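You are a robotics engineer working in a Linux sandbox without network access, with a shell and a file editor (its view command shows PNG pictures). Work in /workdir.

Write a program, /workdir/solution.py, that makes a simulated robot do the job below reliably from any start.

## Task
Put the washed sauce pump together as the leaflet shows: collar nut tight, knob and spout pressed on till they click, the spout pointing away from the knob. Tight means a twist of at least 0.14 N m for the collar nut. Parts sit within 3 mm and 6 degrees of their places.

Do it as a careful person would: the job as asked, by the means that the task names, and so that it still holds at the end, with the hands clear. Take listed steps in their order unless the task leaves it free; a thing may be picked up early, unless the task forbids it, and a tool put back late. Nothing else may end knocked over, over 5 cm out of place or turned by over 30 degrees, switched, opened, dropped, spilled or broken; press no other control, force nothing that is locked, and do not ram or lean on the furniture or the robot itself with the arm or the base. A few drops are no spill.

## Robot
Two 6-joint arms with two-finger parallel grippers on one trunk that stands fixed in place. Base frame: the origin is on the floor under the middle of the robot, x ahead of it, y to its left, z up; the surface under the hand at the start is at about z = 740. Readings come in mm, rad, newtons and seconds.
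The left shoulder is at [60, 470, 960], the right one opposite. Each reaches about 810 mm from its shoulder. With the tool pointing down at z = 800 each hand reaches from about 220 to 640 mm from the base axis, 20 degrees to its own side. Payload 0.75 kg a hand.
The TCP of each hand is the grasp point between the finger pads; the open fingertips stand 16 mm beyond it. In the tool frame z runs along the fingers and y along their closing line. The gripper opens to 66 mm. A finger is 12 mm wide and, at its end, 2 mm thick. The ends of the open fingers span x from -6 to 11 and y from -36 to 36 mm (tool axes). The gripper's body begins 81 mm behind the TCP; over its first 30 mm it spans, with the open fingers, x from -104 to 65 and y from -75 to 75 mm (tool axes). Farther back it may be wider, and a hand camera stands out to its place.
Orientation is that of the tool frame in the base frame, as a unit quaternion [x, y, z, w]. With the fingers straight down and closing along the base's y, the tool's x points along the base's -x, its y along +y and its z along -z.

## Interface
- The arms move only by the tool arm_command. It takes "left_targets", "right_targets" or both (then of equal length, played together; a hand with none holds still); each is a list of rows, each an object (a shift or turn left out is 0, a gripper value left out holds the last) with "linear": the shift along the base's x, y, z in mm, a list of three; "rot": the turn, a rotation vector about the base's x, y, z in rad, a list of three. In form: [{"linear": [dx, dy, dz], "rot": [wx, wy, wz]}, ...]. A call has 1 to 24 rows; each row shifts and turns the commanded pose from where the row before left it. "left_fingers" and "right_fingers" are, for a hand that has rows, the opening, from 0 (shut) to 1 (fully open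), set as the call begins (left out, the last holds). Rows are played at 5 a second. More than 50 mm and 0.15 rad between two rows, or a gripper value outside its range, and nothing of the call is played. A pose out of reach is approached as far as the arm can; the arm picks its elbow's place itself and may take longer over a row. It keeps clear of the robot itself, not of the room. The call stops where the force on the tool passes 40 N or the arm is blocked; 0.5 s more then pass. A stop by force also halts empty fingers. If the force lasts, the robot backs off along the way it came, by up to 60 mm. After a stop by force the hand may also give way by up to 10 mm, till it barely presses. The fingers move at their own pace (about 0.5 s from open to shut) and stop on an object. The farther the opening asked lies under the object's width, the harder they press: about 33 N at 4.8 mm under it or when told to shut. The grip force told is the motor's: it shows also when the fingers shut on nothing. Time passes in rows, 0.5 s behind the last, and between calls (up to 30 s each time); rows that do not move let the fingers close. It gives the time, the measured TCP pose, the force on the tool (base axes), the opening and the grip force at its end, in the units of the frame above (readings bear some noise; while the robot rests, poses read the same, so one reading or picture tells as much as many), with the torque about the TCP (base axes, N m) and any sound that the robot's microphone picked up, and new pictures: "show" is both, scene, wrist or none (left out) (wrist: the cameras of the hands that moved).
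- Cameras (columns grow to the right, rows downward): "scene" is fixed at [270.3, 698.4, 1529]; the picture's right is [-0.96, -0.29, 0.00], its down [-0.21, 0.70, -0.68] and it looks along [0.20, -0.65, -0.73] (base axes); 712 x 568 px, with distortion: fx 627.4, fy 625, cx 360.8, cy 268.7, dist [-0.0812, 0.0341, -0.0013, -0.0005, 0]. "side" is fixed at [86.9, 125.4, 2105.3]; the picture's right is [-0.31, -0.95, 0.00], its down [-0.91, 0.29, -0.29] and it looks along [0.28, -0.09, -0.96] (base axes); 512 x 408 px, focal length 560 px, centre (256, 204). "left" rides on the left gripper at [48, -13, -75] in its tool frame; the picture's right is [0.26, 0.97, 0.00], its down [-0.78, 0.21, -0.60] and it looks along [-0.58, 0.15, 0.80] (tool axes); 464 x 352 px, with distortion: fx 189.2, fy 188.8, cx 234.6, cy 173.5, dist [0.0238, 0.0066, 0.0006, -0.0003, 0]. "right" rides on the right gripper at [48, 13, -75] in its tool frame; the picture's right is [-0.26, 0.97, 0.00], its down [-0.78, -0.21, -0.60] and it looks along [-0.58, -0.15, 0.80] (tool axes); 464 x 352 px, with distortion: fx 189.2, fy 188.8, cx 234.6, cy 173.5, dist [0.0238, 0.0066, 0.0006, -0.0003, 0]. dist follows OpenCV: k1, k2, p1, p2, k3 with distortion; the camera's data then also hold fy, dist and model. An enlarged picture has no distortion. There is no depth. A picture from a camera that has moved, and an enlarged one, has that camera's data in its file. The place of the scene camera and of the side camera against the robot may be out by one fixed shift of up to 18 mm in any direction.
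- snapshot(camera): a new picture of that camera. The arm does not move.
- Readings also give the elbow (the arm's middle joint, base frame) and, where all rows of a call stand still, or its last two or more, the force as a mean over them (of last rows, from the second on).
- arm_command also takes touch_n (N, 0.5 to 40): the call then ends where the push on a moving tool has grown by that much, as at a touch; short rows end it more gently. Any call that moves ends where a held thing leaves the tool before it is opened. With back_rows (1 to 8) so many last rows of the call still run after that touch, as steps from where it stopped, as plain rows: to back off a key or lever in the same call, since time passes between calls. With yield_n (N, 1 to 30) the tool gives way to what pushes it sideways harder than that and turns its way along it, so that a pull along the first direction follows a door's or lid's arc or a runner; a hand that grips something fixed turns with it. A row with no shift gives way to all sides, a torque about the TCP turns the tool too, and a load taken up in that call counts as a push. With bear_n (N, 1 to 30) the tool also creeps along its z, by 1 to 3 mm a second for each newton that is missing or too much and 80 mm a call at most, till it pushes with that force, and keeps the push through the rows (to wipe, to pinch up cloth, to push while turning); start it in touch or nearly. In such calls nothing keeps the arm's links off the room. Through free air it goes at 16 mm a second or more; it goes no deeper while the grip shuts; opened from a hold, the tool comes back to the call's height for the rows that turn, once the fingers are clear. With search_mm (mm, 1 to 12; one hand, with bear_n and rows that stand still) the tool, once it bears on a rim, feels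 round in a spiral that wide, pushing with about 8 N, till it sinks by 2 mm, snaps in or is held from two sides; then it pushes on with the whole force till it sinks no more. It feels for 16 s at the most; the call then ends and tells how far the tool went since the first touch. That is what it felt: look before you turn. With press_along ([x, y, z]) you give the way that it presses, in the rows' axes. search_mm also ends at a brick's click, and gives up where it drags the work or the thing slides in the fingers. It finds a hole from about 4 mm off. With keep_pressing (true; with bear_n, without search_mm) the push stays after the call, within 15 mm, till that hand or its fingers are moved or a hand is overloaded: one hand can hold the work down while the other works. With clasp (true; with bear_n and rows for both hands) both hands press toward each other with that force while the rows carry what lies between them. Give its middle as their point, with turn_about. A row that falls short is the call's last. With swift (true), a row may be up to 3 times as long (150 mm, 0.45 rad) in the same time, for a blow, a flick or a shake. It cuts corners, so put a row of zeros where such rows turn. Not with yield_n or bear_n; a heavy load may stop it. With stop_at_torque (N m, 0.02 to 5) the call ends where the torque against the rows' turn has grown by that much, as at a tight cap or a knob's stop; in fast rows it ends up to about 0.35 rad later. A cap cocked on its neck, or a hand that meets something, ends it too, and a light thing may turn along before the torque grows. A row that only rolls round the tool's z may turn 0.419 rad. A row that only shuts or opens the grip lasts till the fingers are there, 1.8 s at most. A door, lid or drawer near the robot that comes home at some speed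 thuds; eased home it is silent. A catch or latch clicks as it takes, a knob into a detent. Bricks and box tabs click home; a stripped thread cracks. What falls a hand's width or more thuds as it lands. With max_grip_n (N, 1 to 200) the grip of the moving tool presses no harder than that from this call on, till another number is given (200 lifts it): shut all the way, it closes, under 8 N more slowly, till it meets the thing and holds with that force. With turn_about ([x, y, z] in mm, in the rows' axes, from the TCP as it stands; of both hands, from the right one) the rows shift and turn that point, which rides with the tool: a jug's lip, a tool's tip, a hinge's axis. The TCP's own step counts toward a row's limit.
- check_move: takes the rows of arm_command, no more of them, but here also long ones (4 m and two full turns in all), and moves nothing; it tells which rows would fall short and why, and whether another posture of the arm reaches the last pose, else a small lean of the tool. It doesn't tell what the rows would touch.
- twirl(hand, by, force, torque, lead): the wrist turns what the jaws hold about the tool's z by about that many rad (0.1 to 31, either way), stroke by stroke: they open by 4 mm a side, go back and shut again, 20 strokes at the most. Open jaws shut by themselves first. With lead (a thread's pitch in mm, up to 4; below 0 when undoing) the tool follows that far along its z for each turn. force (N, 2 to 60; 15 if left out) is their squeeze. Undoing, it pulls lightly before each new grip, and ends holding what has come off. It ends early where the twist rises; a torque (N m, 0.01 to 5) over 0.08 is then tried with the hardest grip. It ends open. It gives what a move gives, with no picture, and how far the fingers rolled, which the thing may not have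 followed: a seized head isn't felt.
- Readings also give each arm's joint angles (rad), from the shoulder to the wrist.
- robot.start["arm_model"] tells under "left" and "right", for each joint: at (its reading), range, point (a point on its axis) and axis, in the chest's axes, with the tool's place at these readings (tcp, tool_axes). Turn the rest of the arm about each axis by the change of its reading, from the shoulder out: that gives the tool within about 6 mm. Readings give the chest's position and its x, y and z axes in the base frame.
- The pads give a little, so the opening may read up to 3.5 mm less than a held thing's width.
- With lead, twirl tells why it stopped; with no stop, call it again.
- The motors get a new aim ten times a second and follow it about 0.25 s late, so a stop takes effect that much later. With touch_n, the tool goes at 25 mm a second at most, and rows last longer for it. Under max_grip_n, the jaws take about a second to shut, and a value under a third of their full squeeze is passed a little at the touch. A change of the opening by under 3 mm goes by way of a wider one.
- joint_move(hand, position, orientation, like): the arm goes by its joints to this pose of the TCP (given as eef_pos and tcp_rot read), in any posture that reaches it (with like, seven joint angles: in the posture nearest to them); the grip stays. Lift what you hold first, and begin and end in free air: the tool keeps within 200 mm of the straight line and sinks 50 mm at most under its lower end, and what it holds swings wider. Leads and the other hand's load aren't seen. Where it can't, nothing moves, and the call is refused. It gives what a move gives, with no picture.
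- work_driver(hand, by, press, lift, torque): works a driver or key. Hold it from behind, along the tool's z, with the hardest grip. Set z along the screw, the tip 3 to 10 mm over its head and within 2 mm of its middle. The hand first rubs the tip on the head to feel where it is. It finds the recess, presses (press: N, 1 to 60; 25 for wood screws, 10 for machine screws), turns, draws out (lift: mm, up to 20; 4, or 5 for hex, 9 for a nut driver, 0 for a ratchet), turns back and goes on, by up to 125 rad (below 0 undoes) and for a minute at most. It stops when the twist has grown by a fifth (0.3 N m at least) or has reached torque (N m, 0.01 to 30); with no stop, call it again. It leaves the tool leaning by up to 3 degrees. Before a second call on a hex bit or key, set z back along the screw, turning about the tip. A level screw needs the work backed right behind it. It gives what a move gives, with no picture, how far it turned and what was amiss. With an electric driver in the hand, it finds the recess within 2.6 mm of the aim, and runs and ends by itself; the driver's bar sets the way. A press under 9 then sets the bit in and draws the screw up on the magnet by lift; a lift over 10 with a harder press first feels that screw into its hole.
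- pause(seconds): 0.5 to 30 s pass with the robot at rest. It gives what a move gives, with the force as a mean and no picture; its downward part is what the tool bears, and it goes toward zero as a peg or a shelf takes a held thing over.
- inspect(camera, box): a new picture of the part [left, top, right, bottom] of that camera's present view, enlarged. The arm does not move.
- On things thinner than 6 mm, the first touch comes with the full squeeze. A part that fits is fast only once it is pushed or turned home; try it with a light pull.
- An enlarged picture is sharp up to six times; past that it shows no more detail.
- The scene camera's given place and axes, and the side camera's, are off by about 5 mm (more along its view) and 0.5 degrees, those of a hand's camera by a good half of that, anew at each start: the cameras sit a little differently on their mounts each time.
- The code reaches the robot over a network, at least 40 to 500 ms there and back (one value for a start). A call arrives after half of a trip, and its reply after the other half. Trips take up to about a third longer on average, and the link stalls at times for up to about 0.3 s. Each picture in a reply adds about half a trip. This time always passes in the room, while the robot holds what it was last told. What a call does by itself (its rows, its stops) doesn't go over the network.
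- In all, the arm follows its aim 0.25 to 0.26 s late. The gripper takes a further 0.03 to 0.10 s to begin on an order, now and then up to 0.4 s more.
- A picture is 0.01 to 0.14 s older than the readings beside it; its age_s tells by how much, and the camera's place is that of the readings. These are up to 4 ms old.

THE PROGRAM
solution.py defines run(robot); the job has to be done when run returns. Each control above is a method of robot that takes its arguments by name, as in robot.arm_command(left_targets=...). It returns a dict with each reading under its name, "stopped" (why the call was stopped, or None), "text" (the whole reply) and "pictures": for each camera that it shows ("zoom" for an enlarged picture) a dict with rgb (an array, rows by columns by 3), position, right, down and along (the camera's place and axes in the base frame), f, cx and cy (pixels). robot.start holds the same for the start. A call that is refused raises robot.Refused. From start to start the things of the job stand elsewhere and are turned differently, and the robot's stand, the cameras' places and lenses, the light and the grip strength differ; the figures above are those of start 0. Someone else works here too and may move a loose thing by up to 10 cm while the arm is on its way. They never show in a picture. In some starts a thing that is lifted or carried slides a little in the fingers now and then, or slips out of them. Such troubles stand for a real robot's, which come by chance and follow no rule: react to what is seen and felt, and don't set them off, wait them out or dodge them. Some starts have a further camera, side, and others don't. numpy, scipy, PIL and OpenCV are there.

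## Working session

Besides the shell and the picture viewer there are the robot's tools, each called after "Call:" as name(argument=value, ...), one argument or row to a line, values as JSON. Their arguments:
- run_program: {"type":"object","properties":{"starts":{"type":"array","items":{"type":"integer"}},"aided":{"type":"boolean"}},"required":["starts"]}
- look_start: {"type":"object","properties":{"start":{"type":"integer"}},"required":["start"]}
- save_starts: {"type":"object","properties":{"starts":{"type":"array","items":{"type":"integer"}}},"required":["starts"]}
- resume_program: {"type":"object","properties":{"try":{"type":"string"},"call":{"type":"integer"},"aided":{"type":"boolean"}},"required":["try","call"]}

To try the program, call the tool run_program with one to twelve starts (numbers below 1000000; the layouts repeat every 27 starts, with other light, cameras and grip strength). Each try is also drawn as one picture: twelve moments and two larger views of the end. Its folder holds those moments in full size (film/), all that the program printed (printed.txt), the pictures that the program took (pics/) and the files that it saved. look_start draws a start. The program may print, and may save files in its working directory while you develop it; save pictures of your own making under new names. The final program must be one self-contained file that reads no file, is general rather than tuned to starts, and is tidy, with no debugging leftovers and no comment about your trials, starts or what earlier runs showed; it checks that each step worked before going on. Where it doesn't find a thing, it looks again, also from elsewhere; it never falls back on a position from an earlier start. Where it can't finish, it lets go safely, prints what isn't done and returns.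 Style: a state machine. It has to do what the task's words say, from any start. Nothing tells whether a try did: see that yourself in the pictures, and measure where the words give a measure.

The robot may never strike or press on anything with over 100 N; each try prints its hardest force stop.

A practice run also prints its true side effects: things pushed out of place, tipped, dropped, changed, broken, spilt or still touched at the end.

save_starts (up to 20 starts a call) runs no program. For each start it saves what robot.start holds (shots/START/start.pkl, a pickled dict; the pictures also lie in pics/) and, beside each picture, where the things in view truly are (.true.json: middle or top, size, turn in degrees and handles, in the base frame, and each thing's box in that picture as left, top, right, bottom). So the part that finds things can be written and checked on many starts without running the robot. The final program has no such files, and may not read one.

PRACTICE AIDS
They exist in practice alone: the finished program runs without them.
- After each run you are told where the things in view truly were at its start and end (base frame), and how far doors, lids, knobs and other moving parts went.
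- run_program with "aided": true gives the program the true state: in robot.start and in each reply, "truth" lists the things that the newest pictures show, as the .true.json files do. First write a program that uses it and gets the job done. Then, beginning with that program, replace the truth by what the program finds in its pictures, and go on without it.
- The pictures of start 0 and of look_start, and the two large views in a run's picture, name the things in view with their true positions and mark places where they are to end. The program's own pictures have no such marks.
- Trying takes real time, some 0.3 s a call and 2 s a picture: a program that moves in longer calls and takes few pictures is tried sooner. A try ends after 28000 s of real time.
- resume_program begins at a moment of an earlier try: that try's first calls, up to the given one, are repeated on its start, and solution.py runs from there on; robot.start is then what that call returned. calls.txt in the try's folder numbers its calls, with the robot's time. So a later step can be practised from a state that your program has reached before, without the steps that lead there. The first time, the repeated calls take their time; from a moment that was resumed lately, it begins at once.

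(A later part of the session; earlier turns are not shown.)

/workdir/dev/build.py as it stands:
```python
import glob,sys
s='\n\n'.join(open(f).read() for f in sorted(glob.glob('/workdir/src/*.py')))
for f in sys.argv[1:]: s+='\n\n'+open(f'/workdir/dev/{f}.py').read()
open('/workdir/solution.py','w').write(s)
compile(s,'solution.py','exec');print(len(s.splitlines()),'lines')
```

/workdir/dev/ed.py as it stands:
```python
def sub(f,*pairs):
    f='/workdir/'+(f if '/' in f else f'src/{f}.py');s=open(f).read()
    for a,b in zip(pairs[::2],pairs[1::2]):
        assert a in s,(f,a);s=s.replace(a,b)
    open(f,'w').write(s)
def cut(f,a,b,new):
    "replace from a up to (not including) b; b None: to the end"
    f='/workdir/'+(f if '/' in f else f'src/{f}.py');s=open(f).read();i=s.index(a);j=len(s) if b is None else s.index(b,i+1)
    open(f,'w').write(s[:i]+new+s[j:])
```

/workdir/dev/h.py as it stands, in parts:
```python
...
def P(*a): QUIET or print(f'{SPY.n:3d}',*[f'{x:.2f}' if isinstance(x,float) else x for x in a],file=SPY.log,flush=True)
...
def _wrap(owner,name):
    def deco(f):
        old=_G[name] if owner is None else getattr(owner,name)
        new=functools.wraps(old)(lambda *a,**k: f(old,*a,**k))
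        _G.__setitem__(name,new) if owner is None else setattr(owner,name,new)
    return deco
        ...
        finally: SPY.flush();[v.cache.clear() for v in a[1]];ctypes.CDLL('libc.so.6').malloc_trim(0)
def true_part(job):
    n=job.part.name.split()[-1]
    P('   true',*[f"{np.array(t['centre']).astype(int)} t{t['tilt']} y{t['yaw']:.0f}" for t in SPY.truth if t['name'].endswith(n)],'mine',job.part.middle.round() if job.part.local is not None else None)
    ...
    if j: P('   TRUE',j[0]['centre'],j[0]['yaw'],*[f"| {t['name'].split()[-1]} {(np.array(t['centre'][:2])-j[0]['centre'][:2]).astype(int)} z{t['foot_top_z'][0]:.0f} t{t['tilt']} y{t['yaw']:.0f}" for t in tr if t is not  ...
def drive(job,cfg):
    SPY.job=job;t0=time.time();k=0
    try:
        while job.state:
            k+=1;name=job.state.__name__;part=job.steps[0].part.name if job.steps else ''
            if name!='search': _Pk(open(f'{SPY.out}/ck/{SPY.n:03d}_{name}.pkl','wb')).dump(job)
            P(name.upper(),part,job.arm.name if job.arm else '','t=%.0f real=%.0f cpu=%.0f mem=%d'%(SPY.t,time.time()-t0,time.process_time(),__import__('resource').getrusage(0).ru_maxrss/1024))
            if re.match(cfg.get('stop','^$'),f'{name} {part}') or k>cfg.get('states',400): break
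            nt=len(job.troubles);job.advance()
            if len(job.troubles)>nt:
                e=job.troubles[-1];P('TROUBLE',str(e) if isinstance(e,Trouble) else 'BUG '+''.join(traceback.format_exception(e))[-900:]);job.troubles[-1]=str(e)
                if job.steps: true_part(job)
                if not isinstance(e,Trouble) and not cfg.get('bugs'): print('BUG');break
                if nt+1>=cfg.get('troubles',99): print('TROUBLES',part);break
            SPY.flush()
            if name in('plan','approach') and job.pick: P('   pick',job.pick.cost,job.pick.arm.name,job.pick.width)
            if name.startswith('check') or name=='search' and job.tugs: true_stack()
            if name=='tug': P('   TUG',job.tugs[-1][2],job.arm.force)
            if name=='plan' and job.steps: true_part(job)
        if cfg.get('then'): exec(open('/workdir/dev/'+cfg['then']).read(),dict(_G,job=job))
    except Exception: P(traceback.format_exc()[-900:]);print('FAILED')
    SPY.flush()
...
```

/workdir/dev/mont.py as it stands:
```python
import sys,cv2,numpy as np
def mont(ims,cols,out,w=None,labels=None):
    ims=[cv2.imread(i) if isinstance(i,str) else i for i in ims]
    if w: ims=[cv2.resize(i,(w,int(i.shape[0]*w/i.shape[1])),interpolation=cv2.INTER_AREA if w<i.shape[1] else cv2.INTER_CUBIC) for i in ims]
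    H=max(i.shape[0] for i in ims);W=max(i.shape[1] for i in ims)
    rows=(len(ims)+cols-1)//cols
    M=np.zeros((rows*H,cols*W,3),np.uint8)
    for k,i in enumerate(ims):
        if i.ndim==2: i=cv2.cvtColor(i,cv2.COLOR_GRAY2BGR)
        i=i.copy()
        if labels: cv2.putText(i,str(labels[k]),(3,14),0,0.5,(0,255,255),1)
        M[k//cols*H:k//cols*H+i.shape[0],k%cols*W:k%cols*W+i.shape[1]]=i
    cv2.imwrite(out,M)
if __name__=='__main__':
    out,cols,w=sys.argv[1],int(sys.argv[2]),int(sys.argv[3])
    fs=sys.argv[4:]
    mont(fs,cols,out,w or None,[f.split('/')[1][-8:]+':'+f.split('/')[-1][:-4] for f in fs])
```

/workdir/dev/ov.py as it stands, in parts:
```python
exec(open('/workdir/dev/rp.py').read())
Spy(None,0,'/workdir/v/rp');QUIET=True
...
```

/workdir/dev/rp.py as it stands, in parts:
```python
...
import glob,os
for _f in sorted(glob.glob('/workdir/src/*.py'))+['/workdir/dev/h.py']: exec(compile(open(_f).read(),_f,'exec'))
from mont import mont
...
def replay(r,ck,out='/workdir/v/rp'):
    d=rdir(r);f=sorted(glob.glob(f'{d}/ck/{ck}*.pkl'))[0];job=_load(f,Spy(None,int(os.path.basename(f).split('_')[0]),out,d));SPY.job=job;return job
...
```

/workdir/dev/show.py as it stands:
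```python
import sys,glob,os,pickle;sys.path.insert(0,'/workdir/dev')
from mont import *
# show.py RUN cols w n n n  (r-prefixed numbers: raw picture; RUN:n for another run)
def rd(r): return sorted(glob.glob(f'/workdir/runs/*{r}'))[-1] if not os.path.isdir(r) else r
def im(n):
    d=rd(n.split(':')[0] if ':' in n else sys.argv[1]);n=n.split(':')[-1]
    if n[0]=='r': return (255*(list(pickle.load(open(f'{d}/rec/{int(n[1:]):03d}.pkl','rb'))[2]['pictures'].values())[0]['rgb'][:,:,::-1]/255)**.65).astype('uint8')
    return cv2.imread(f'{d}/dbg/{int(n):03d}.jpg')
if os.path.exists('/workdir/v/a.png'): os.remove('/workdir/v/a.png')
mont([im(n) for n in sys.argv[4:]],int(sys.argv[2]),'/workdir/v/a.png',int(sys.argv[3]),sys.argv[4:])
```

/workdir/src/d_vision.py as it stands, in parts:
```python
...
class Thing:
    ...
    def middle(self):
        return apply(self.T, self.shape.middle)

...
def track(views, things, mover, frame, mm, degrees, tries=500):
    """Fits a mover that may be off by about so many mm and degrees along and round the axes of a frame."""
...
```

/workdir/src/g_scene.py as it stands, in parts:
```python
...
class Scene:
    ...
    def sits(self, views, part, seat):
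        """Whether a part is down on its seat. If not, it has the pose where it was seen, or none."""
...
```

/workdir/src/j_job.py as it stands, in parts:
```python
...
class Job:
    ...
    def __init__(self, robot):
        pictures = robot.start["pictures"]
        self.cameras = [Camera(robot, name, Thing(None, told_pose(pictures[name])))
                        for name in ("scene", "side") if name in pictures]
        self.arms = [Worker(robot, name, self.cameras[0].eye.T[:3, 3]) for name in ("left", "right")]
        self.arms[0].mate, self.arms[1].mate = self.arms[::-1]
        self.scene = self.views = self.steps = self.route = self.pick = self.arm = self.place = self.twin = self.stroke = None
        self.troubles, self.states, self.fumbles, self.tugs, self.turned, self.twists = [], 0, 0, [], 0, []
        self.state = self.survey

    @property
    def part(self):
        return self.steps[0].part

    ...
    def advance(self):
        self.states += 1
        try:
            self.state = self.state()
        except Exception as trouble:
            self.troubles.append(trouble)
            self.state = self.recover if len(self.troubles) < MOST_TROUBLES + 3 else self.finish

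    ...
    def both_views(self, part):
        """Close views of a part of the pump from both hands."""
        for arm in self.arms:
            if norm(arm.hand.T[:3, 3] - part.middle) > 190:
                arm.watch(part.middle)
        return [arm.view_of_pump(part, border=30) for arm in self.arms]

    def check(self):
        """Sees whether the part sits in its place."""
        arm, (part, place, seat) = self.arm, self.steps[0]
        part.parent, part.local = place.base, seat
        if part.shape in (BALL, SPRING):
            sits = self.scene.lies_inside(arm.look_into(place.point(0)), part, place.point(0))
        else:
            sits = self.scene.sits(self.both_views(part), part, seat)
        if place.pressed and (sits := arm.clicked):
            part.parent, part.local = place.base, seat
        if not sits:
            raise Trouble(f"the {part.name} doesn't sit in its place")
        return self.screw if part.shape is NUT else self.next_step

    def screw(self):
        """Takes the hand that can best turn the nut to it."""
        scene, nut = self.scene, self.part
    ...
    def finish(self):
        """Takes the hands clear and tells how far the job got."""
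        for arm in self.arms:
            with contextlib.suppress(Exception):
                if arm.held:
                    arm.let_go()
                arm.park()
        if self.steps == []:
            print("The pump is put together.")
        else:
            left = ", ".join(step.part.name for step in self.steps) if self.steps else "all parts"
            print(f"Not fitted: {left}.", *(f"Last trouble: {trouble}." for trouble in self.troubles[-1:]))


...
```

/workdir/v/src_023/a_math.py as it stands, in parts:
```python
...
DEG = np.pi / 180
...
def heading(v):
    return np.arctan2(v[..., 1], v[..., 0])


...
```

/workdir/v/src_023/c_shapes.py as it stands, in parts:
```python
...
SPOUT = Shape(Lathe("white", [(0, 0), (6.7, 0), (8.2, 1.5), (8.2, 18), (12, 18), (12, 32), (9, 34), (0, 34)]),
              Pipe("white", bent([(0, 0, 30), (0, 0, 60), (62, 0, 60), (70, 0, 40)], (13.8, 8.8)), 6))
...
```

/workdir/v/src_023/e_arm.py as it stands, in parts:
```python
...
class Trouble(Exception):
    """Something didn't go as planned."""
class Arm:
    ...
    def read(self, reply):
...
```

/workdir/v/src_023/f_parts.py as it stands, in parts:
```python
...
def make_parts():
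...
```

```bash
cd /workdir; grep -l "left the tool\|thud" runs/0*/log.txt; grep -B6 -A8 "! .*left the tool" runs/0*/log.txt | cut -d- -f2- | cut -c1-160; for f in runs/02[23]*/log.txt; do awk -v f=$f '/real=/{s=$0} /thud/{print f, s, $0}' $f | cut -c1-150; done
```

```text
runs/012_start0/log.txt
runs/016_start2/log.txt
runs/016_start5/log.txt
runs/016_start9/log.txt
runs/018_start14/log.txt
runs/019_start14/log.txt
runs/019_start2/log.txt
runs/019_start5/log.txt
runs/020_start1/log.txt
runs/020_start14/log.txt
runs/022_start27/log.txt
runs/022_start28/log.txt
runs/022_start30/log.txt
runs/022_start34/log.txt
runs/022_start46/log.txt
runs/023_start33/log.txt
 77    pick 0.40 left 4
 77 TAKE lid left t=141 real=337 cpu=42
 78    settle 1 [0.  0.6 0.5]
 79    track lid 0.92 [ 0.2 -0.4  0. ][-0.   0.1 -0.4]
 80    settle 1 [0.5 0.1 1.3]
 81    grip 3.00 32.50 [ 0.5  0.6 -0.2] F [-6.6  1.   2.5]
runs/019_start2/log.txt: 82    ! stopped in row 5 (left hand): the held thing left the tool; the commanded pose is now the measured one
 82 TROUBLE the left arm was stopped in row 5 (left hand): the held thing left the tool; the commanded pose is now the measured one
 82    true [535 308 768] t0 y-76 mine [550. 316. 817.]
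 82 RECOVER lid left t=150 real=351 cpu=42
 83    grip 17.00 0.00 [0.3 0.4 0.2] F [-0.9  0.   1.1]
 84 SURVEY lid left t=153 real=356 cpu=42
 96    find lid 0.85 [545. 317. 769.]
 96 PLAN lid  t=158 real=382 cpu=46
 96    pick 0.36 left 4
runs/022_start27/log.txt 274 PUT ball left t=534 real=1039 cpu=111 mem=435 279    ! heard: thud
runs/022_start28/log.txt 113 PUT ball left t=190 real=403 cpu=58 mem=387 127    ! heard: thud
runs/022_start30/log.txt 127 PUT ball right t=202 real=494 cpu=52 mem=401 136    ! heard: thud
runs/022_start34/log.txt 170 PUT ball right t=285 real=629 cpu=81 mem=307 178    ! heard: thud
runs/022_start46/log.txt 195 PUT ball right t=344 real=679 cpu=94 mem=293 205    ! heard: thud
runs/023_start33/log.txt 189 PUT ball right t=387 real=739 cpu=120 mem=306 194    ! heard: thud
```

```bash
cd /workdir; python3 - <<'E'
import sys;sys.path.insert(0,'dev')
from ed import *
sub('dev/h.py','def true_part(job):','''DROPS={}
@_wrap(Arm,'send')
def _(old,A,aims,opening=None,**k):
    p=A.held
    if p and opening is None and DROPS.get(p.name):
        DROPS[p.name]-=1
        if not DROPS[p.name]:
            old(A,aims[:max(1,int(len(aims)*(.4+.6*(SPY.n*.37%1))))],**k);w=A.width;DROPS[p.name]=0
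            old(A,[A.aim]*2,w+12);old(A,[A.aim]*5,0);P('INJECTED DROP',p.name,p.middle.round(),A.width)
            if A.width<w-2: raise Trouble('the held thing left the tool')
    return old(A,aims,opening,**k)
def true_part(job):''','''    drive(job,cfg)''','''        rng=np.random.default_rng(int(sum(S['right_eef_pos'])*10))
        DROPS.update({p.name:int(rng.integers(1,5)) for p in make_parts()[1:] if rng.random()<cfg.get('drops',0)/(1+3*(p.name=='ball')+(p.name=='ring'))});P('DROPS',DROPS)
    drive(job,cfg)''')
sub('j_job','''        if place.pressed and (sits := arm.clicked):
            part.parent, part.local = place.base, seat
        if not sits:
            raise Trouble(f"the {part.name} doesn't sit in its place")
''','''        if place.pressed and (sits := arm.clicked):
            part.parent, part.local = place.base, seat
        if not sits:
            raise Trouble(f"the {part.name} doesn't sit in its place")
        if part.shape is SPOUT:
            track(views, [part], part, part.T, 0.5, (0.5, 0.5, 10), 1500)
            self.askew = abs(heading(part.local[:, 0])) / DEG
''','''            sits = self.scene.sits(self.both_views(part), part, seat)''','''            sits = self.scene.sits(views := self.both_views(part), part, seat)''',
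'''        if self.steps == []:
            print("The pump is put together.")
''','''        if self.askew > 6:
            print(f"Not done: the spout has latched, but points {self.askew:.0f} degrees to one side.")
        elif self.steps == []:
            print("The pump is put together.")
''','''        self.state = self.survey
''','''        self.state, self.askew = self.survey, 0
''')
sub('dev/h.py',"            if name=='tug':","            if name=='check' and part=='spout': P('   ASKEW',job.askew)\n            if name=='tug':")
E
python3 dev/build.py h; echo '{"troubles":8,"noside":0.4,"drops":0.2}' > dev/cfg.json; cat > /tmp/t12.py <<'E'
exec(open('/workdir/dev/rp.py').read())
for r,c in ('023_start37','796'),('023_start36','640'),('023_start40','620'):
    job=replay(r,c);job.askew=0;job.advance();print(job.troubles,job.askew)
E
ls runs/023_start36/ck runs/023_start40/ck | grep check.pkl | awk -F_ '$1>610'; python3 /tmp/t12.py; rm -rf runs/0{0,1}[0-9]_start*/{film,pics}
```

```text
2507 lines
640_check.pkl
620_check.pkl
[] 12.48771679411133
[] 3.0260085925524707
[] 0.314896859088996
```

Call:
run_program(
  starts=[42,70,44,29,59,66,64,68],
  aided=true,
)

```text
start 42: the program ran to its end; ended at 1333 s after 622 calls; force stops 0; side effects: pump piston is still touched; picture: runs/025_start42/film.png
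truly, at the start (base frame, mm): pump body middle [691.0, -225.0, 759.0], turned 114.0 degrees; jar lid middle [535.0, 55.0, 768.0], turned -90.0 degrees; valve ball middle [390.0, -242.0, 766.0], turned 90.0 degrees; valve ball middle [390.0, -295.0, 766.0], turned 90.0 degrees; pump spring middle [370.0, -207.0, 774.0], turned 136.0 degrees; pump plunger middle [628.0, 77.0, 787.0], turned 61.0 degrees; portion ring middle [364.0, -77.0, 758.0], turned 76.0 degrees; portion ring middle [595.0, -394.0, 758.0], turned 57.0 degrees; collar nut middle [316.0, 100.0, 760.0], turned -161.0 degrees; plunger knob middle [446.0, 175.0, 754.0], turned -4.0 degrees; pump spout middle [378.0, -411.0, 764.0], turned 86.0 degrees; sauce jar middle [525.0, -150.0, 799.0], turned -90.0 degrees; draining board middle [475.0, -150.0, 757.0], turned -90.0 degrees; folded teal t-shirt middle [478.0, -714.0, 769.0], turned -89.0 degrees; folded teal t-shirt middle [495.0, -709.0, 749.0], turned -91.0 degrees; red napkin middle [386.0, 306.0, 765.0], its own corners [[406.0, 293.0, 743.0], [313.0, 386.0, 743.0], [307.0, 343.0, 743.0], [382.0, 258.0, 743.0]], 24% lying open
truly, at the end (base frame, mm): pump body middle [521.0, -87.0, 816.0], turned -92.0 degrees; jar lid middle [584.0, 7.0, 818.0], turned -123.0 degrees; pump spring middle [522.0, -64.0, 809.0], turned -138.0 degrees; pump plunger middle [526.0, -63.0, 879.0], turned 32.0 degrees; portion ring middle [363.0, -76.0, 758.0], turned 77.0 degrees; portion ring middle [595.0, -394.0, 758.0], turned 57.0 degrees; collar nut middle [449.0, -235.0, 775.0], turned 128.0 degrees; plunger knob middle [446.0, 176.0, 754.0], turned -4.0 degrees; pump spout middle [378.0, -411.0, 764.0], turned 86.0 degrees; sauce jar middle [521.0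, -88.0, 799.0], turned -91.0 degrees; draining board middle [475.0, -150.0, 757.0], turned -90.0 degrees; red napkin middle [386.0, 306.0, 765.0], its own corners [[406.0, 293.0, 743.0], [313.0, 386.0, 743.0], [307.0, 343.0, 743.0], [382.0, 258.0, 743.0]], 24% lying open; leaflet middle [854.0, -293.0, 873.0], turned -104.0 degrees; blue marker peg middle [644.0, 325.0, 760.0], turned -90.0 degrees
TROUBLES collar nut

start 70: the program ran to its end; ended at 1182 s after 555 calls; force stops 0; side effects: none; picture: runs/025_start70/film.png
truly, at the start (base frame, mm): pump body middle [601.0, -101.0, 808.0], turned -55.0 degrees; jar lid middle [552.0, 271.0, 768.0], turned -40.0 degrees; valve ball middle [390.0, -42.0, 766.0], turned 90.0 degrees; valve ball middle [390.0, -95.0, 766.0], turned 90.0 degrees; pump spring middle [316.0, 216.0, 762.0], turned 35.0 degrees; pump plunger middle [303.0, 54.0, 787.0], turned 115.0 degrees; portion ring middle [449.0, -26.0, 758.0], turned -104.0 degrees; portion ring middle [507.0, -242.0, 758.0], turned -76.0 degrees; collar nut middle [293.0, 321.0, 754.0], turned 59.0 degrees; plunger knob middle [374.0, 304.0, 763.0], turned 163.0 degrees; pump spout middle [342.0, -82.0, 762.0], turned 6.0 degrees; sauce jar middle [525.0, 50.0, 799.0], turned -90.0 degrees; draining board middle [475.0, 50.0, 757.0], turned -90.0 degrees; red napkin middle [386.0, 506.0, 765.0], its own corners [[406.0, 493.0, 743.0], [313.0, 586.0, 743.0], [307.0, 543.0, 743.0], [381.0, 459.0, 743.0]], 24% lying open
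truly, at the end (base frame, mm): pump body middle [525.0, 52.0, 816.0], turned -91.0 degrees; jar lid middle [525.0, 50.0, 856.0], turned -90.0 degrees; pump spring middle [527.0, 76.0, 808.0], turned 3.0 degrees; pump plunger middle [526.0, 76.0, 878.0], turned -125.0 degrees; portion ring middle [526.0, 76.0, 884.0], turned 179.0 degrees; portion ring middle [526.0, 76.0, 896.0], turned -38.0 degrees; collar nut middle [526.0, 76.0, 864.0], turned -65.0 degrees; plunger knob middle [526.0, 76.0, 924.0], turned -2.0 degrees; pump spout middle [526.0, -11.0, 888.0], turned -88.0 degrees; red napkin middle [386.0, 506.0, 765.0], its own corners [[406.0, 493.0, 743.0], [313.0, 586.0, 743.0], [307.0, 543.0, 743.0], [381.0, 459.0, 743.0]], 24% lying open; folded teal t-shirt middle [478.0, -514.0, 769.0], turned -89.0 degrees; folded teal t-shirt middle [495.0, -509.0, 749.0], turned -91.0 degrees
The pump is put together.

start 44: the program ran to its end; ended at 1442 s after 683 calls; force stops 0; side effects: none; picture: runs/025_start44/film.png
truly, at the start (base frame, mm): pump body middle [581.0, -116.0, 808.0], turned -120.0 degrees; jar lid middle [568.0, 313.0, 768.0], turned 96.0 degrees; valve ball middle [390.0, -42.0, 766.0], turned 90.0 degrees; valve ball middle [390.0, -95.0, 766.0], turned 90.0 degrees; pump spring middle [297.0, 202.0, 762.0], turned -140.0 degrees; pump plunger middle [471.0, 293.0, 799.0], turned -85.0 degrees; portion ring middle [629.0, 105.0, 746.0], turned -167.0 degrees; portion ring middle [500.0, 188.0, 758.0], turned -98.0 degrees; collar nut middle [353.0, 143.0, 766.0], turned -168.0 degrees; plunger knob middle [434.0, 186.0, 763.0], turned 11.0 degrees; pump spout middle [350.0, -193.0, 755.0], turned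 -6.0 degrees; sauce jar middle [525.0, 50.0, 799.0], turned -90.0 degrees; draining board middle [475.0, 50.0, 757.0], turned -90.0 degrees; red napkin middle [386.0, 506.0, 765.0], its own corners [[406.0, 493.0, 743.0], [313.0, 586.0, 743.0], [307.0, 543.0, 743.0], [382.0, 458.0, 743.0]], 24% lying open; leaflet middle [780.0, 162.0, 873.0], turned -95.0 degrees
truly, at the end (base frame, mm): pump body middle [515.0, -48.0, 816.0], turned -84.0 degrees; jar lid middle [515.0, -49.0, 856.0], turned -84.0 degrees; valve ball middle [518.0, -79.0, 841.0], turned -62.0 degrees; valve ball middle [512.0, -24.0, 787.0], turned 23.0 degrees; pump spring middle [513.0, -24.0, 808.0], turned -76.0 degrees; pump plunger middle [512.0, -24.0, 878.0], turned 29.0 degrees; portion ring middle [513.0, -25.0, 896.0], turned 163.0 degrees; portion ring middle [513.0, -24.0, 884.0], turned -32.0 degrees; collar nut middle [512.0, -24.0, 864.0], turned -120.0 degrees; plunger knob middle [512.0, -24.0, 924.0], turned 59.0 degrees; pump spout middle [521.0, -111.0, 888.0], turned -84.0 degrees; red napkin middle [386.0, 506.0, 765.0], its own corners [[406.0, 493.0, 743.0], [313.0, 586.0, 743.0], [307.0, 543.0, 743.0], [382.0, 458.0, 743.0]], 24% lying open; folded teal t-shirt middle [478.0, -514.0, 769.0], turned -89.0 degrees; folded teal t-shirt middle [495.0, -509.0, 749.0], turned -91.0 degrees
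The pump is put together.

start 29: the program ran to its end; ended at 1815 s after 581 calls; force stops 0; side effects: none; picture: runs/025_start29/film.png
truly, at the start (base frame, mm): pump body middle [577.0, -174.0, 808.0], turned 25.0 degrees; jar lid middle [535.0, 307.0, 768.0], turned -74.0 degrees; valve ball middle [390.0, -42.0, 766.0], turned 90.0 degrees; valve ball middle [390.0, -95.0, 766.0], turned 90.0 degrees; pump spring middle [350.0, 54.0, 774.0], turned 142.0 degrees; pump plunger middle [309.0, -15.0, 787.0], turned 157.0 degrees; portion ring middle [472.0, -222.0, 758.0], turned -150.0 degrees; portion ring middle [425.0, -168.0, 758.0], turned -93.0 degrees; collar nut middle [310.0, 190.0, 754.0], turned -157.0 degrees; plunger knob middle [410.0, 183.0, 764.0], turned -119.0 degrees; pump spout middle [464.0, -77.0, 764.0], turned -30.0 degrees; sauce jar middle [525.0, 50.0, 799.0], turned -90.0 degrees; draining board middle [475.0, 50.0, 757.0], turned -90.0 degrees; folded teal t-shirt middle [478.0, -514.0, 769.0], turned -89.0 degrees; folded teal t-shirt middle [495.0, -509.0, 749.0], turned -91.0 degrees
truly, at the end (base frame, mm): pump body middle [415.0, 17.0, 804.0], turned -51.0 degrees; jar lid middle [535.0, 307.0, 768.0], turned -74.0 degrees; valve ball middle [390.0, -95.0, 766.0], turned 90.0 degrees; pump spring middle [346.0, 52.0, 763.0], turned -140.0 degrees; pump plunger middle [309.0, -15.0, 787.0], turned 157.0 degrees; portion ring middle [472.0, -222.0, 758.0], turned -150.0 degrees; portion ring middle [425.0, -168.0, 758.0], turned -93.0 degrees; collar nut middle [310.0, 190.0, 754.0], turned -157.0 degrees; plunger knob middle [410.0, 183.0, 764.0], turned -119.0 degrees; pump spout middle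 [464.0, -77.0, 764.0], turned -30.0 degrees; folded teal t-shirt middle [478.0, -514.0, 769.0], turned -89.0 degrees; folded teal t-shirt middle [495.0, -509.0, 749.0], turned -91.0 degrees; sauce jar middle [525.0, 50.0, 799.0], turned -90.0 degrees; red napkin middle [386.0, 506.0, 765.0], its own corners [[406.0, 493.0, 743.0], [313.0, 586.0, 743.0], [307.0, 543.0, 743.0], [382.0, 458.0, 743.0]], 24% lying open; draining board middle [475.0, 50.0, 757.0], turned -90.0 degrees; laundry tub middle [905.0, -505.0, 782.0], turned -90.0 degrees
TROUBLES pump body

start 59: the program ran to its end; ended at 2002 s after 826 calls; force stops 0; side effects: none; picture: runs/025_start59/film.png
truly, at the start (base frame, mm): pump body middle [577.0, -229.0, 808.0], turned -73.0 degrees; jar lid middle [593.0, 206.0, 768.0], turned 28.0 degrees; valve ball middle [390.0, -92.0, 766.0], turned 90.0 degrees; valve ball middle [390.0, -145.0, 766.0], turned 90.0 degrees; pump spring middle [444.0, 345.0, 764.0], turned 80.0 degrees; pump plunger middle [352.0, 100.0, 799.0], turned -128.0 degrees; portion ring middle [443.0, 291.0, 758.0], turned 80.0 degrees; portion ring middle [346.0, -204.0, 758.0], turned 127.0 degrees; collar nut middle [298.0, 39.0, 754.0], turned -121.0 degrees; plunger knob middle [341.0, 195.0, 763.0], turned 123.0 degrees; pump spout middle [471.0, -229.0, 764.0], turned 145.0 degrees; sauce jar middle [525.0, 0.0, 799.0], turned -90.0 degrees; draining board middle [475.0, 0.0, 757.0], turned -90.0 degrees; red napkin middle [386.0, 456.0, 765.0], its own corners [[406.0, 443.0, 743.0], [313.0, 536.0, 743.0], [307.0, 493.0, 743.0], [382.0, 408.0, 743.0]], 24% lying open
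truly, at the end (base frame, mm): pump body middle [526.0, 2.0, 816.0], turned -90.0 degrees; jar lid middle [525.0, 0.0, 856.0], turned -90.0 degrees; valve ball middle [526.0, -30.0, 841.0], turned -139.0 degrees; pump spring middle [526.0, 25.0, 808.0], turned -35.0 degrees; pump plunger middle [527.0, 25.0, 878.0], turned -157.0 degrees; portion ring middle [527.0, 25.0, 884.0], turned 26.0 degrees; portion ring middle [527.0, 25.0, 896.0], turned -131.0 degrees; collar nut middle [526.0, 25.0, 864.0], turned 7.0 degrees; plunger knob middle [527.0, 25.0, 924.0], turned 62.0 degrees; pump spout middle [526.0, -61.0, 888.0], turned -90.0 degrees; red napkin middle [386.0, 456.0, 765.0], its own corners [[406.0, 443.0, 743.0], [313.0, 536.0, 743.0], [307.0, 493.0, 743.0], [382.0, 408.0, 743.0]], 24% lying open; folded teal t-shirt middle [478.0, -564.0, 769.0], turned -89.0 degrees
The pump is put together.

start 66: the program ran to its end; ended at 1443 s after 668 calls; force stops 0; side effects: pump nut on the floor; picture: runs/025_start66/film.png
truly, at the start (base frame, mm): pump body middle [590.0, -204.0, 808.0], turned 140.0 degrees; jar lid middle [703.0, 270.0, 768.0], turned -124.0 degrees; valve ball middle [490.0, -42.0, 766.0], turned 90.0 degrees; valve ball middle [490.0, -95.0, 766.0], turned 90.0 degrees; pump spring middle [393.0, 117.0, 762.0], turned 115.0 degrees; pump plunger middle [364.0, -38.0, 747.0], turned 84.0 degrees; portion ring middle [452.0, -127.0, 758.0], turned 94.0 degrees; portion ring middle [527.0, -87.0, 758.0], turned -72.0 degrees; collar nut middle [532.0, 216.0, 766.0], turned -21.0 degrees; plunger knob middle [454.0, 253.0, 763.0], turned -111.0 degrees; pump spout middle [435.0, -191.0, 760.0], turned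 -48.0 degrees; draining board middle [575.0, 50.0, 757.0], turned -90.0 degrees; sauce jar middle [625.0, 50.0, 799.0], turned -90.0 degrees; red napkin middle [486.0, 506.0, 765.0], its own corners [[506.0, 493.0, 743.0], [413.0, 586.0, 743.0], [407.0, 543.0, 743.0], [482.0, 458.0, 743.0]], 24% lying open
truly, at the end (base frame, mm): pump body middle [625.0, 52.0, 816.0], turned -90.0 degrees; jar lid middle [658.0, 157.0, 820.0], turned -98.0 degrees; valve ball middle [625.0, 21.0, 841.0], turned -22.0 degrees; valve ball middle [625.0, 76.0, 787.0], turned -169.0 degrees; pump spring middle [624.0, 76.0, 808.0], turned -179.0 degrees; pump plunger middle [625.0, 76.0, 878.0], turned -59.0 degrees; portion ring middle [452.0, -127.0, 758.0], turned 94.0 degrees; portion ring middle [527.0, -87.0, 758.0], turned -72.0 degrees; collar nut middle [518.0, -666.0, 23.0], turned 165.0 degrees; plunger knob middle [454.0, 253.0, 763.0], turned -111.0 degrees; pump spout middle [435.0, -191.0, 759.0], turned -48.0 degrees; sauce jar middle [625.0, 50.0, 799.0], turned -90.0 degrees; draining board middle [575.0, 50.0, 757.0], turned -90.0 degrees; leaflet middle [993.0, 25.0, 873.0], turned -92.0 degrees
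TROUBLES collar nut

start 64: the program ran to its end; ended at 1764 s after 560 calls; force stops 0; side effects: none; picture: runs/025_start64/film.png
truly, at the start (base frame, mm): pump body middle [630.0, -170.0, 806.0], turned 49.0 degrees; jar lid middle [633.0, 259.0, 766.0], turned 172.0 degrees; valve ball middle [390.0, -42.0, 766.0], turned 90.0 degrees; valve ball middle [390.0, -95.0, 766.0], turned 90.0 degrees; pump spring middle [336.0, 199.0, 774.0], turned -158.0 degrees; pump plunger middle [440.0, 264.0, 799.0], turned 9.0 degrees; portion ring middle [453.0, 344.0, 758.0], turned 110.0 degrees; portion ring middle [517.0, -83.0, 758.0], turned -84.0 degrees; collar nut middle [628.0, 104.0, 762.0], turned -147.0 degrees; plunger knob middle [337.0, 340.0, 763.0], turned -180.0 degrees; pump spout middle [405.0, 36.0, 764.0], turned 132.0 degrees; sauce jar middle [525.0, 50.0, 799.0], turned -90.0 degrees; draining board middle [475.0, 50.0, 757.0], turned -90.0 degrees; red napkin middle [386.0, 506.0, 765.0], its own corners [[406.0, 493.0, 743.0], [313.0, 586.0, 743.0], [307.0, 543.0, 743.0], [381.0, 459.0, 743.0]], 24% lying open; blue marker peg middle [643.0, 525.0, 760.0], turned -90.0 degrees
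truly, at the end (base frame, mm): pump body middle [630.0, -170.0, 806.0], turned 49.0 degrees; jar lid middle [633.0, 259.0, 766.0], turned 172.0 degrees; valve ball middle [390.0, -42.0, 766.0], turned 90.0 degrees; valve ball middle [390.0, -95.0, 766.0], turned 90.0 degrees; pump spring middle [336.0, 199.0, 774.0], turned -158.0 degrees; pump plunger middle [440.0, 264.0, 799.0], turned 9.0 degrees; portion ring middle [453.0, 344.0, 758.0], turned 110.0 degrees; portion ring middle [517.0, -83.0, 758.0], turned -84.0 degrees; collar nut middle [628.0, 104.0, 762.0], turned -147.0 degrees; plunger knob middle [337.0, 340.0, 763.0], turned -180.0 degrees; pump spout middle [405.0, 36.0, 764.0], turned 132.0 degrees; folded teal t-shirt middle [478.0, -514.0, 769.0], turned -89.0 degrees; folded teal t-shirt middle [495.0, -509.0, 749.0], turned -91.0 degrees; sauce jar middle [525.0, 50.0, 799.0], turned -90.0 degrees; draining board middle [475.0, 50.0, 757.0], turned -90.0 degrees; red napkin middle [386.0, 506.0, 765.0], its own corners [[406.0, 493.0, 743.0], [313.0, 586.0, 743.0], [307.0, 543.0, 743.0], [381.0, 459.0, 743.0]], 24% lying open
TROUBLES pump body

start 68: the program ran to its end; ended at 2769 s after 1038 calls; force stops 0; side effects: none; picture: runs/025_start68/film.png
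truly, at the start (base frame, mm): pump body middle [381.0, 105.0, 808.0], turned 81.0 degrees; jar lid middle [561.0, 275.0, 768.0], turned 57.0 degrees; valve ball middle [390.0, -42.0, 766.0], turned 90.0 degrees; valve ball middle [390.0, -95.0, 766.0], turned 90.0 degrees; pump spring middle [308.0, -46.0, 751.0], turned 90.0 degrees; pump plunger middle [613.0, 135.0, 799.0], turned -115.0 degrees; portion ring middle [610.0, 60.0, 758.0], turned 122.0 degrees; portion ring middle [303.0, 124.0, 746.0], turned 164.0 degrees; collar nut middle [308.0, 223.0, 754.0], turned 60.0 degrees; plunger knob middle [355.0, 375.0, 754.0], turned 149.0 degrees; pump spout middle [449.0, -253.0, 762.0], turned 58.0 degrees; sauce jar middle [525.0, 50.0, 799.0], turned -90.0 degrees; draining board middle [475.0, 50.0, 757.0], turned -90.0 degrees; red napkin middle [386.0, 506.0, 765.0], its own corners [[406.0, 493.0, 743.0], [313.0, 586.0, 743.0], [307.0, 543.0, 743.0], [381.0, 459.0, 743.0]], 24% lying open; blue marker peg middle [643.0, 525.0, 760.0], turned -90.0 degrees
truly, at the end (base frame, mm): pump body middle [520.0, -20.0, 816.0], turned -89.0 degrees; jar lid middle [459.0, 94.0, 814.0], turned -80.0 degrees; pump spring middle [308.0, -46.0, 751.0], turned 90.0 degrees; pump plunger middle [613.0, 135.0, 799.0], turned -115.0 degrees; portion ring middle [610.0, 60.0, 758.0], turned 122.0 degrees; portion ring middle [303.0, 124.0, 746.0], turned 164.0 degrees; collar nut middle [308.0, 223.0, 754.0], turned 60.0 degrees; plunger knob middle [355.0, 376.0, 754.0], turned 149.0 degrees; pump spout middle [449.0, -253.0, 762.0], turned 58.0 degrees; sauce jar middle [520.0, -21.0, 799.0], turned -88.0 degrees; draining board middle [475.0, 50.0, 757.0],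 turned -90.0 degrees; leaflet middle [881.0, -4.0, 873.0], turned -85.0 degrees; red napkin middle [386.0, 506.0, 765.0], its own corners [[406.0, 493.0, 743.0], [313.0, 586.0, 743.0], [307.0, 543.0, 743.0], [381.0, 459.0, 743.0]], 24% lying open
TROUBLES ball
```

```bash
cd /workdir; cp -r src v/src_025; W=170 dev/tb 025 'CAMERAS|TUG|RELAY|DROP|ASKEW'
```

```text
== 025_start29 513 SEARCH pump body  t=1604 real=4759 cpu=1803 mem=402
 0 CAMERAS scene right left
 0 DROPS {'knob': 1, 'spout': 2, 'ring': 2}
 34 RELAY [397. -2. 752.]
 55 TROUBLE the pump body is not where it was
    55 true [415 17 804] t46 y-51 mine None
131 TROUBLE the pump body is nowhere to be seen
   131 true [415 17 804] t46 y-51 mine None
206 TROUBLE the pump body is nowhere to be seen
   206 true [415 17 804] t46 y-51 mine None
281 TROUBLE the pump body is nowhere to be seen
   281 true [415 17 804] t46 y-51 mine None
356 TROUBLE the pump body is nowhere to be seen
   356 true [415 17 804] t46 y-51 mine None
431 TROUBLE the pump body is nowhere to be seen
   431 true [415 17 804] t46 y-51 mine None
506 TROUBLE the pump body is nowhere to be seen
   506 true [415 17 804] t46 y-51 mine None
581 TROUBLE the pump body is nowhere to be seen
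   581 true [415 17 804] t46 y-51 mine None
== 025_start42 618 TAKE collar nut right t=1322 real=3992 cpu=754 mem=427
 0 CAMERAS scene right left side
 0 DROPS {'lid': 2, 'pump body': 2, 'collar nut': 4, 'knob': 2, 'spout': 2}
 43 RELAY [515. -330. 752.]
 46 INJECTED DROP pump body [524. -329. 836.] 0.00
 46 TROUBLE the held thing left the tool
    46 true [510 -328 771] t89 y-137 mine [524. -329. 836.]
 89 RELAY [394. -105. 752.]
153 INJECTED DROP lid [552. -104. 965.] 0.00
153 TROUBLE the held thing left the tool
   153 true [566 -43 820] t52 y-94 mine [552. -104. 965.]
221 TUG lid right t=442
239 TUG [-0. 60. -0.] [6.1 10.4 -2.9]
355 TROUBLE the pump is not where it was
   355 true [390 -242 766] t0 y90 [519 -65 875] t31 y166 mine [530. -64. 876.]
495 TROUBLE the pump is not where it was
   495 true [525 -66 962] t0 y109 mine [534. -67. 961.]
499 INJECTED DROP collar nut [520. -66. 997.] 0.00
499 TROUBLE the held thing left the tool
   499 true [493 -68 864] t68 y102 mine [520. -66. 997.]
508 TROUBLE the pump is not where it was
   508 true [493 -68 864] t68 y102 mine [527. -67. 872.]
532 TROUBLE the pump is not where it was
   532 true [493 -68 864] t68 y102 mine [525. -65. 873.]
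554 TROUBLE the pump is not where it was
   554 true [493 -68 864] t68 y102 mine [528. -65. 870.]
576 TROUBLE the pump is not where it was
   576 true [493 -68 864] t68 y102 mine [526. -63. 870.]
598 TROUBLE the pump is not where it was
   598 true [493 -68 864] t68 y102 mine [525. -65. 868.]
622 TROUBLE the fingers shut to 0 mm on the collar nut
   622 true [441 -226 775] t90 y128 mine [523. -67. 870.]
== 025_start44 677 FINISH  right t=1419 real=2932 cpu=414 mem=319
 0 CAMERAS scene right left
 0 DROPS {}
 82 RELAY [378. 32. 752.]
440 TROUBLE neither hand can get at the ring
   440 true [527 76 808] t0 y-83 [629 105 746] t0 y-167 [527 75 884] t0 y-39 mine None
485 TUG ring right t=968
498 TUG [-1.3 -105. 0.] [5.8 6.2 -1.7]
538 RELAY [378. 32. 752.]
626 RELAY [506. -69. 872.]
677 ASKEW 0.02
== 025_start59 820 FINISH  right t=1980 real=4413 cpu=821 mem=402
 0 CAMERAS scene right left side
 0 DROPS {'spout': 2}
136 RELAY [569. 186. 752.]
324 TROUBLE the spring is nowhere to be seen
   324 true [444 345 764] t0 y80 mine None
735 RELAY [530. -40. 872.]
738 INJECTED DROP spout [501. -40. 932.] 12.70
738 TROUBLE the held thing left the tool
   738 true [496 -23 921] t14 y161 mine [501. -40. 932.]
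739 RELAY [530. -40. 872.]
747 RELAY [389. 6. 752.]
767 RELAY [531. -40. 869.]
820 ASKEW 0.04
== 025_start64 493 SEARCH pump body  t=1525 real=3674 cpu=1256 mem=459
 0 CAMERAS scene right left side
 0 DROPS {'knob': 2, 'spout': 1}
 36 TROUBLE the pump body is not where it was
    36 true [630 -170 806] t16 y49 mine None
 88 TROUBLE the pump body is not where it was
    88 true [630 -170 806] t16 y49 mine None
140 TROUBLE the pump body is not where it was
   140 true [630 -170 806] t16 y49 mine None
224 TROUBLE the pump body is nowhere to be seen
   224 true [630 -170 806] t16 y49 mine None
308 TROUBLE the pump body is nowhere to be seen
   308 true [630 -170 806] t16 y49 mine None
392 TROUBLE the pump body is nowhere to be seen
   392 true [630 -170 806] t16 y49 mine None
476 TROUBLE the pump body is nowhere to be seen
   476 true [630 -170 806] t16 y49 mine None
560 TROUBLE the pump body is nowhere to be seen
   560 true [630 -170 806] t16 y49 mine None
== 025_start66 665 APPROACH collar nut  t=1419 real=4019 cpu=858 mem=448
 0 CAMERAS scene right left side
 0 DROPS {'lid': 2, 'collar nut': 2, 'knob': 2}
 26 RELAY [479. -2. 752.]
114 INJECTED DROP lid [659. 135. 975.] 0.00
114 TROUBLE the held thing left the tool
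   114 true [659 156 820] t56 y-98 mine [659. 135. 975.]
234 TROUBLE the pump is not where it was
   234 true [490 -42 766] t0 y90 [627 82 903] t86 y-97 mine [620. 74. 902.]
391 INJECTED DROP collar nut [597. 92. 1111.] 0.00
391 TROUBLE the held thing left the tool
   391 true [501 -661 23] t90 y165 mine [597. 92. 1111.]
469 TROUBLE the collar nut is not where it was
   469 true [518 -666 23] t90 y165 mine None
566 TROUBLE the pump is not where it was
   566 true [518 -666 23] t90 y165 mine [616. 67. 868.]
588 TROUBLE the pump is not where it was
   588 true [518 -666 23] t90 y165 mine [614. 69. 871.]
608 TROUBLE the pump is not where it was
   608 true [518 -666 23] t90 y165 mine [614. 69. 871.]
628 TROUBLE the pump is not where it was
   628 true [518 -666 23] t90 y165 mine [615. 69. 871.]
648 TROUBLE the pump is not where it was
   648 true [518 -666 23] t90 y165 mine [615. 70. 869.]
668 TROUBLE the pump is not where it was
   668 true [518 -666 23] t90 y165 mine [615. 70. 869.]
== 025_start68 1035 CHECK ball right t=2729 real=5189 cpu=1725 mem=486
 0 CAMERAS scene right left side
 0 DROPS {'lid': 3, 'knob': 4, 'spring': 4}
 36 TUG pump body right t=60
 48 TUG [0.2 -75. -0.] [6.3 7.5 -2.2]
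113 RELAY [392. 86. 752.]
171 RELAY [392. 101. 752.]
176 INJECTED DROP lid [392. 101. 797.] 0.00
176 TROUBLE the held thing left the tool
   176 true [385 99 768] t0 y-44 mine [392. 101. 797.]
207 TROUBLE the right arm was stopped in row 9 (right hand): the held thing left the tool; the commanded pose is now the measured one
   207 true [459 93 814] t47 y-80 mine [457. 58. 985.]
329 TROUBLE the pump is not where it was
   329 true [390 -42 766] t0 y90 [520 0 887] t39 y-79 mine [528. 7. 887.]
406 TROUBLE the ball doesn't sit in its place
   406 true [544 -81 767] t40 y-152 [519 4 787] t125 y-30 mine None
498 TROUBLE the ball doesn't sit in its place
   498 true [519 4 787] t125 y-30 mine None
588 TROUBLE the ball doesn't sit in its place
   588 true [519 4 787] t125 y-30 mine None
678 TROUBLE the ball doesn't sit in its place
   678 true [519 4 787] t125 y-30 mine None
768 TROUBLE the ball doesn't sit in its place
   768 true [519 4 787] t125 y-30 mine None
858 TROUBLE the ball doesn't sit in its place
   858 true [519 4 787] t125 y-30 mine None
948 TROUBLE the ball doesn't sit in its place
   948 true [519 4 787] t125 y-30 mine None
1038 TROUBLE the ball doesn't sit in its place
   1038 true [519 4 787] t125 y-30 mine None
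== 025_start70 549 FINISH  right t=1160 real=2436 cpu=313 mem=329
 0 CAMERAS scene right left side
 0 DROPS {'ball': 4}
119 INJECTED DROP ball [528. 69. 881.] 0.00
119 TROUBLE the held thing left the tool
   119 true [524 76 787] t103 y-140 [390 -95 766] t0 y90 mine [528. 69. 881.]
493 RELAY [527. 12. 869.]
549 ASKEW 0.15
```

```bash
cd /workdir; dev/lg 025_start29 28 56 'settle' | cut -c1-150;  dev/lg 025_start64 33 37 'settle' | cut -c1-150; python3 dev/show.py 025_start29 3 520 34 $(ls runs/025_start29/dbg | grep jpg | sed 's/.jpg//' | awk '$1>34 && $1<56') 025_start64:36
```

```text
 30 track pump body 0.84 [1.5 0.6 1.2][0.1 -0.2 -0.]
 32 grip 30.70 24.20 [-0.1 0.2 -0.1] F [-4.5 -3.1 4.3]
 34 track pump body 0.85 [0. 0.4 -1.1][0.2 0. 0.1]
 34 CARRY pump body right t=77
 34 RELAY [397. -2. 752.]
 37 orient 0.82 [-3. 1.2 0.5][0.2 -0.3 0.3] at [377. 21. 909.] pitch 25
 37 track pump body 0.75 [-4.8 -2.6 -1.][-1.5 3.1 -0.5]
 37 PUT pump body right t=84
 45 stir [-11.1 -6.4 -21.2] F [1.9 2.2 9.9]
 46 stir [-19.3 6. -2.7] F [-0.8 6.6 20.3]
 46 lower -0.68 F [-0.8 6.6 20.3]
 47 grip 50.20 0.10 [-5.3 4.1 -0.] F [-1.3 6.1 16.6]
 48 PLAN pump body right t=111
 48 pick 1.68 left 32
 48 true [415 17 804] t46 y-51 mine [397. -2. 808.]
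 48 APPROACH pump body right t=111
 54 orient 0.63 [1.2 0.5 2.][0.1 0.1 -0.1] at [364. 11. 923.] pitch 22
 55 loose pump body 0.08 -64 [3.2 -4.9 1.7][2.7 0.3 -4.1]
 55 loose pump body -0.09 -55 [-0.2 5.8 -3.5][-0.3 0.1 -8.]
 55 find pump body 0 0
 55 TROUBLE the pump body is not where it was
 55 true [415 17 804] t46 y-51 mine None
 55 pick 1.68 left 32
 55 RECOVER pump body left t=127
 56 SURVEY pump body left t=132
 33 review 4 87/1.8 66/1.4 66/1.3 82/2.9 79/3.9 67/2.7 77/2.0 82/2.4 81/3.0 91/4.0 90/4.0
 33 MAKE_ROOM pump body right t=66
 33 PLAN pump body right t=66
 33 pick 7.46 right 32
 33 true [630 -170 806] t16 y49 mine [632. -168. 806.]
 33 APPROACH pump body right t=66
 35 orient 0.58 [0. 3.3 3.3][-2.3 -0.7 -2.7] at [602. -165. 917.] pitch 46
 36 loose pump body 0 17 [0. 0. 0.][0. 0. 0.]
 36 loose pump body 0 -27 [0. 0. 0.][0. 0. 0.]
 36 find pump body 0 0
 36 TROUBLE the pump body is not where it was
 36 true [630 -170 806] t16 y49 mine None
 36 pick 7.46 right 32
 36 RECOVER pump body right t=88
 37 SURVEY pump body right t=92
```

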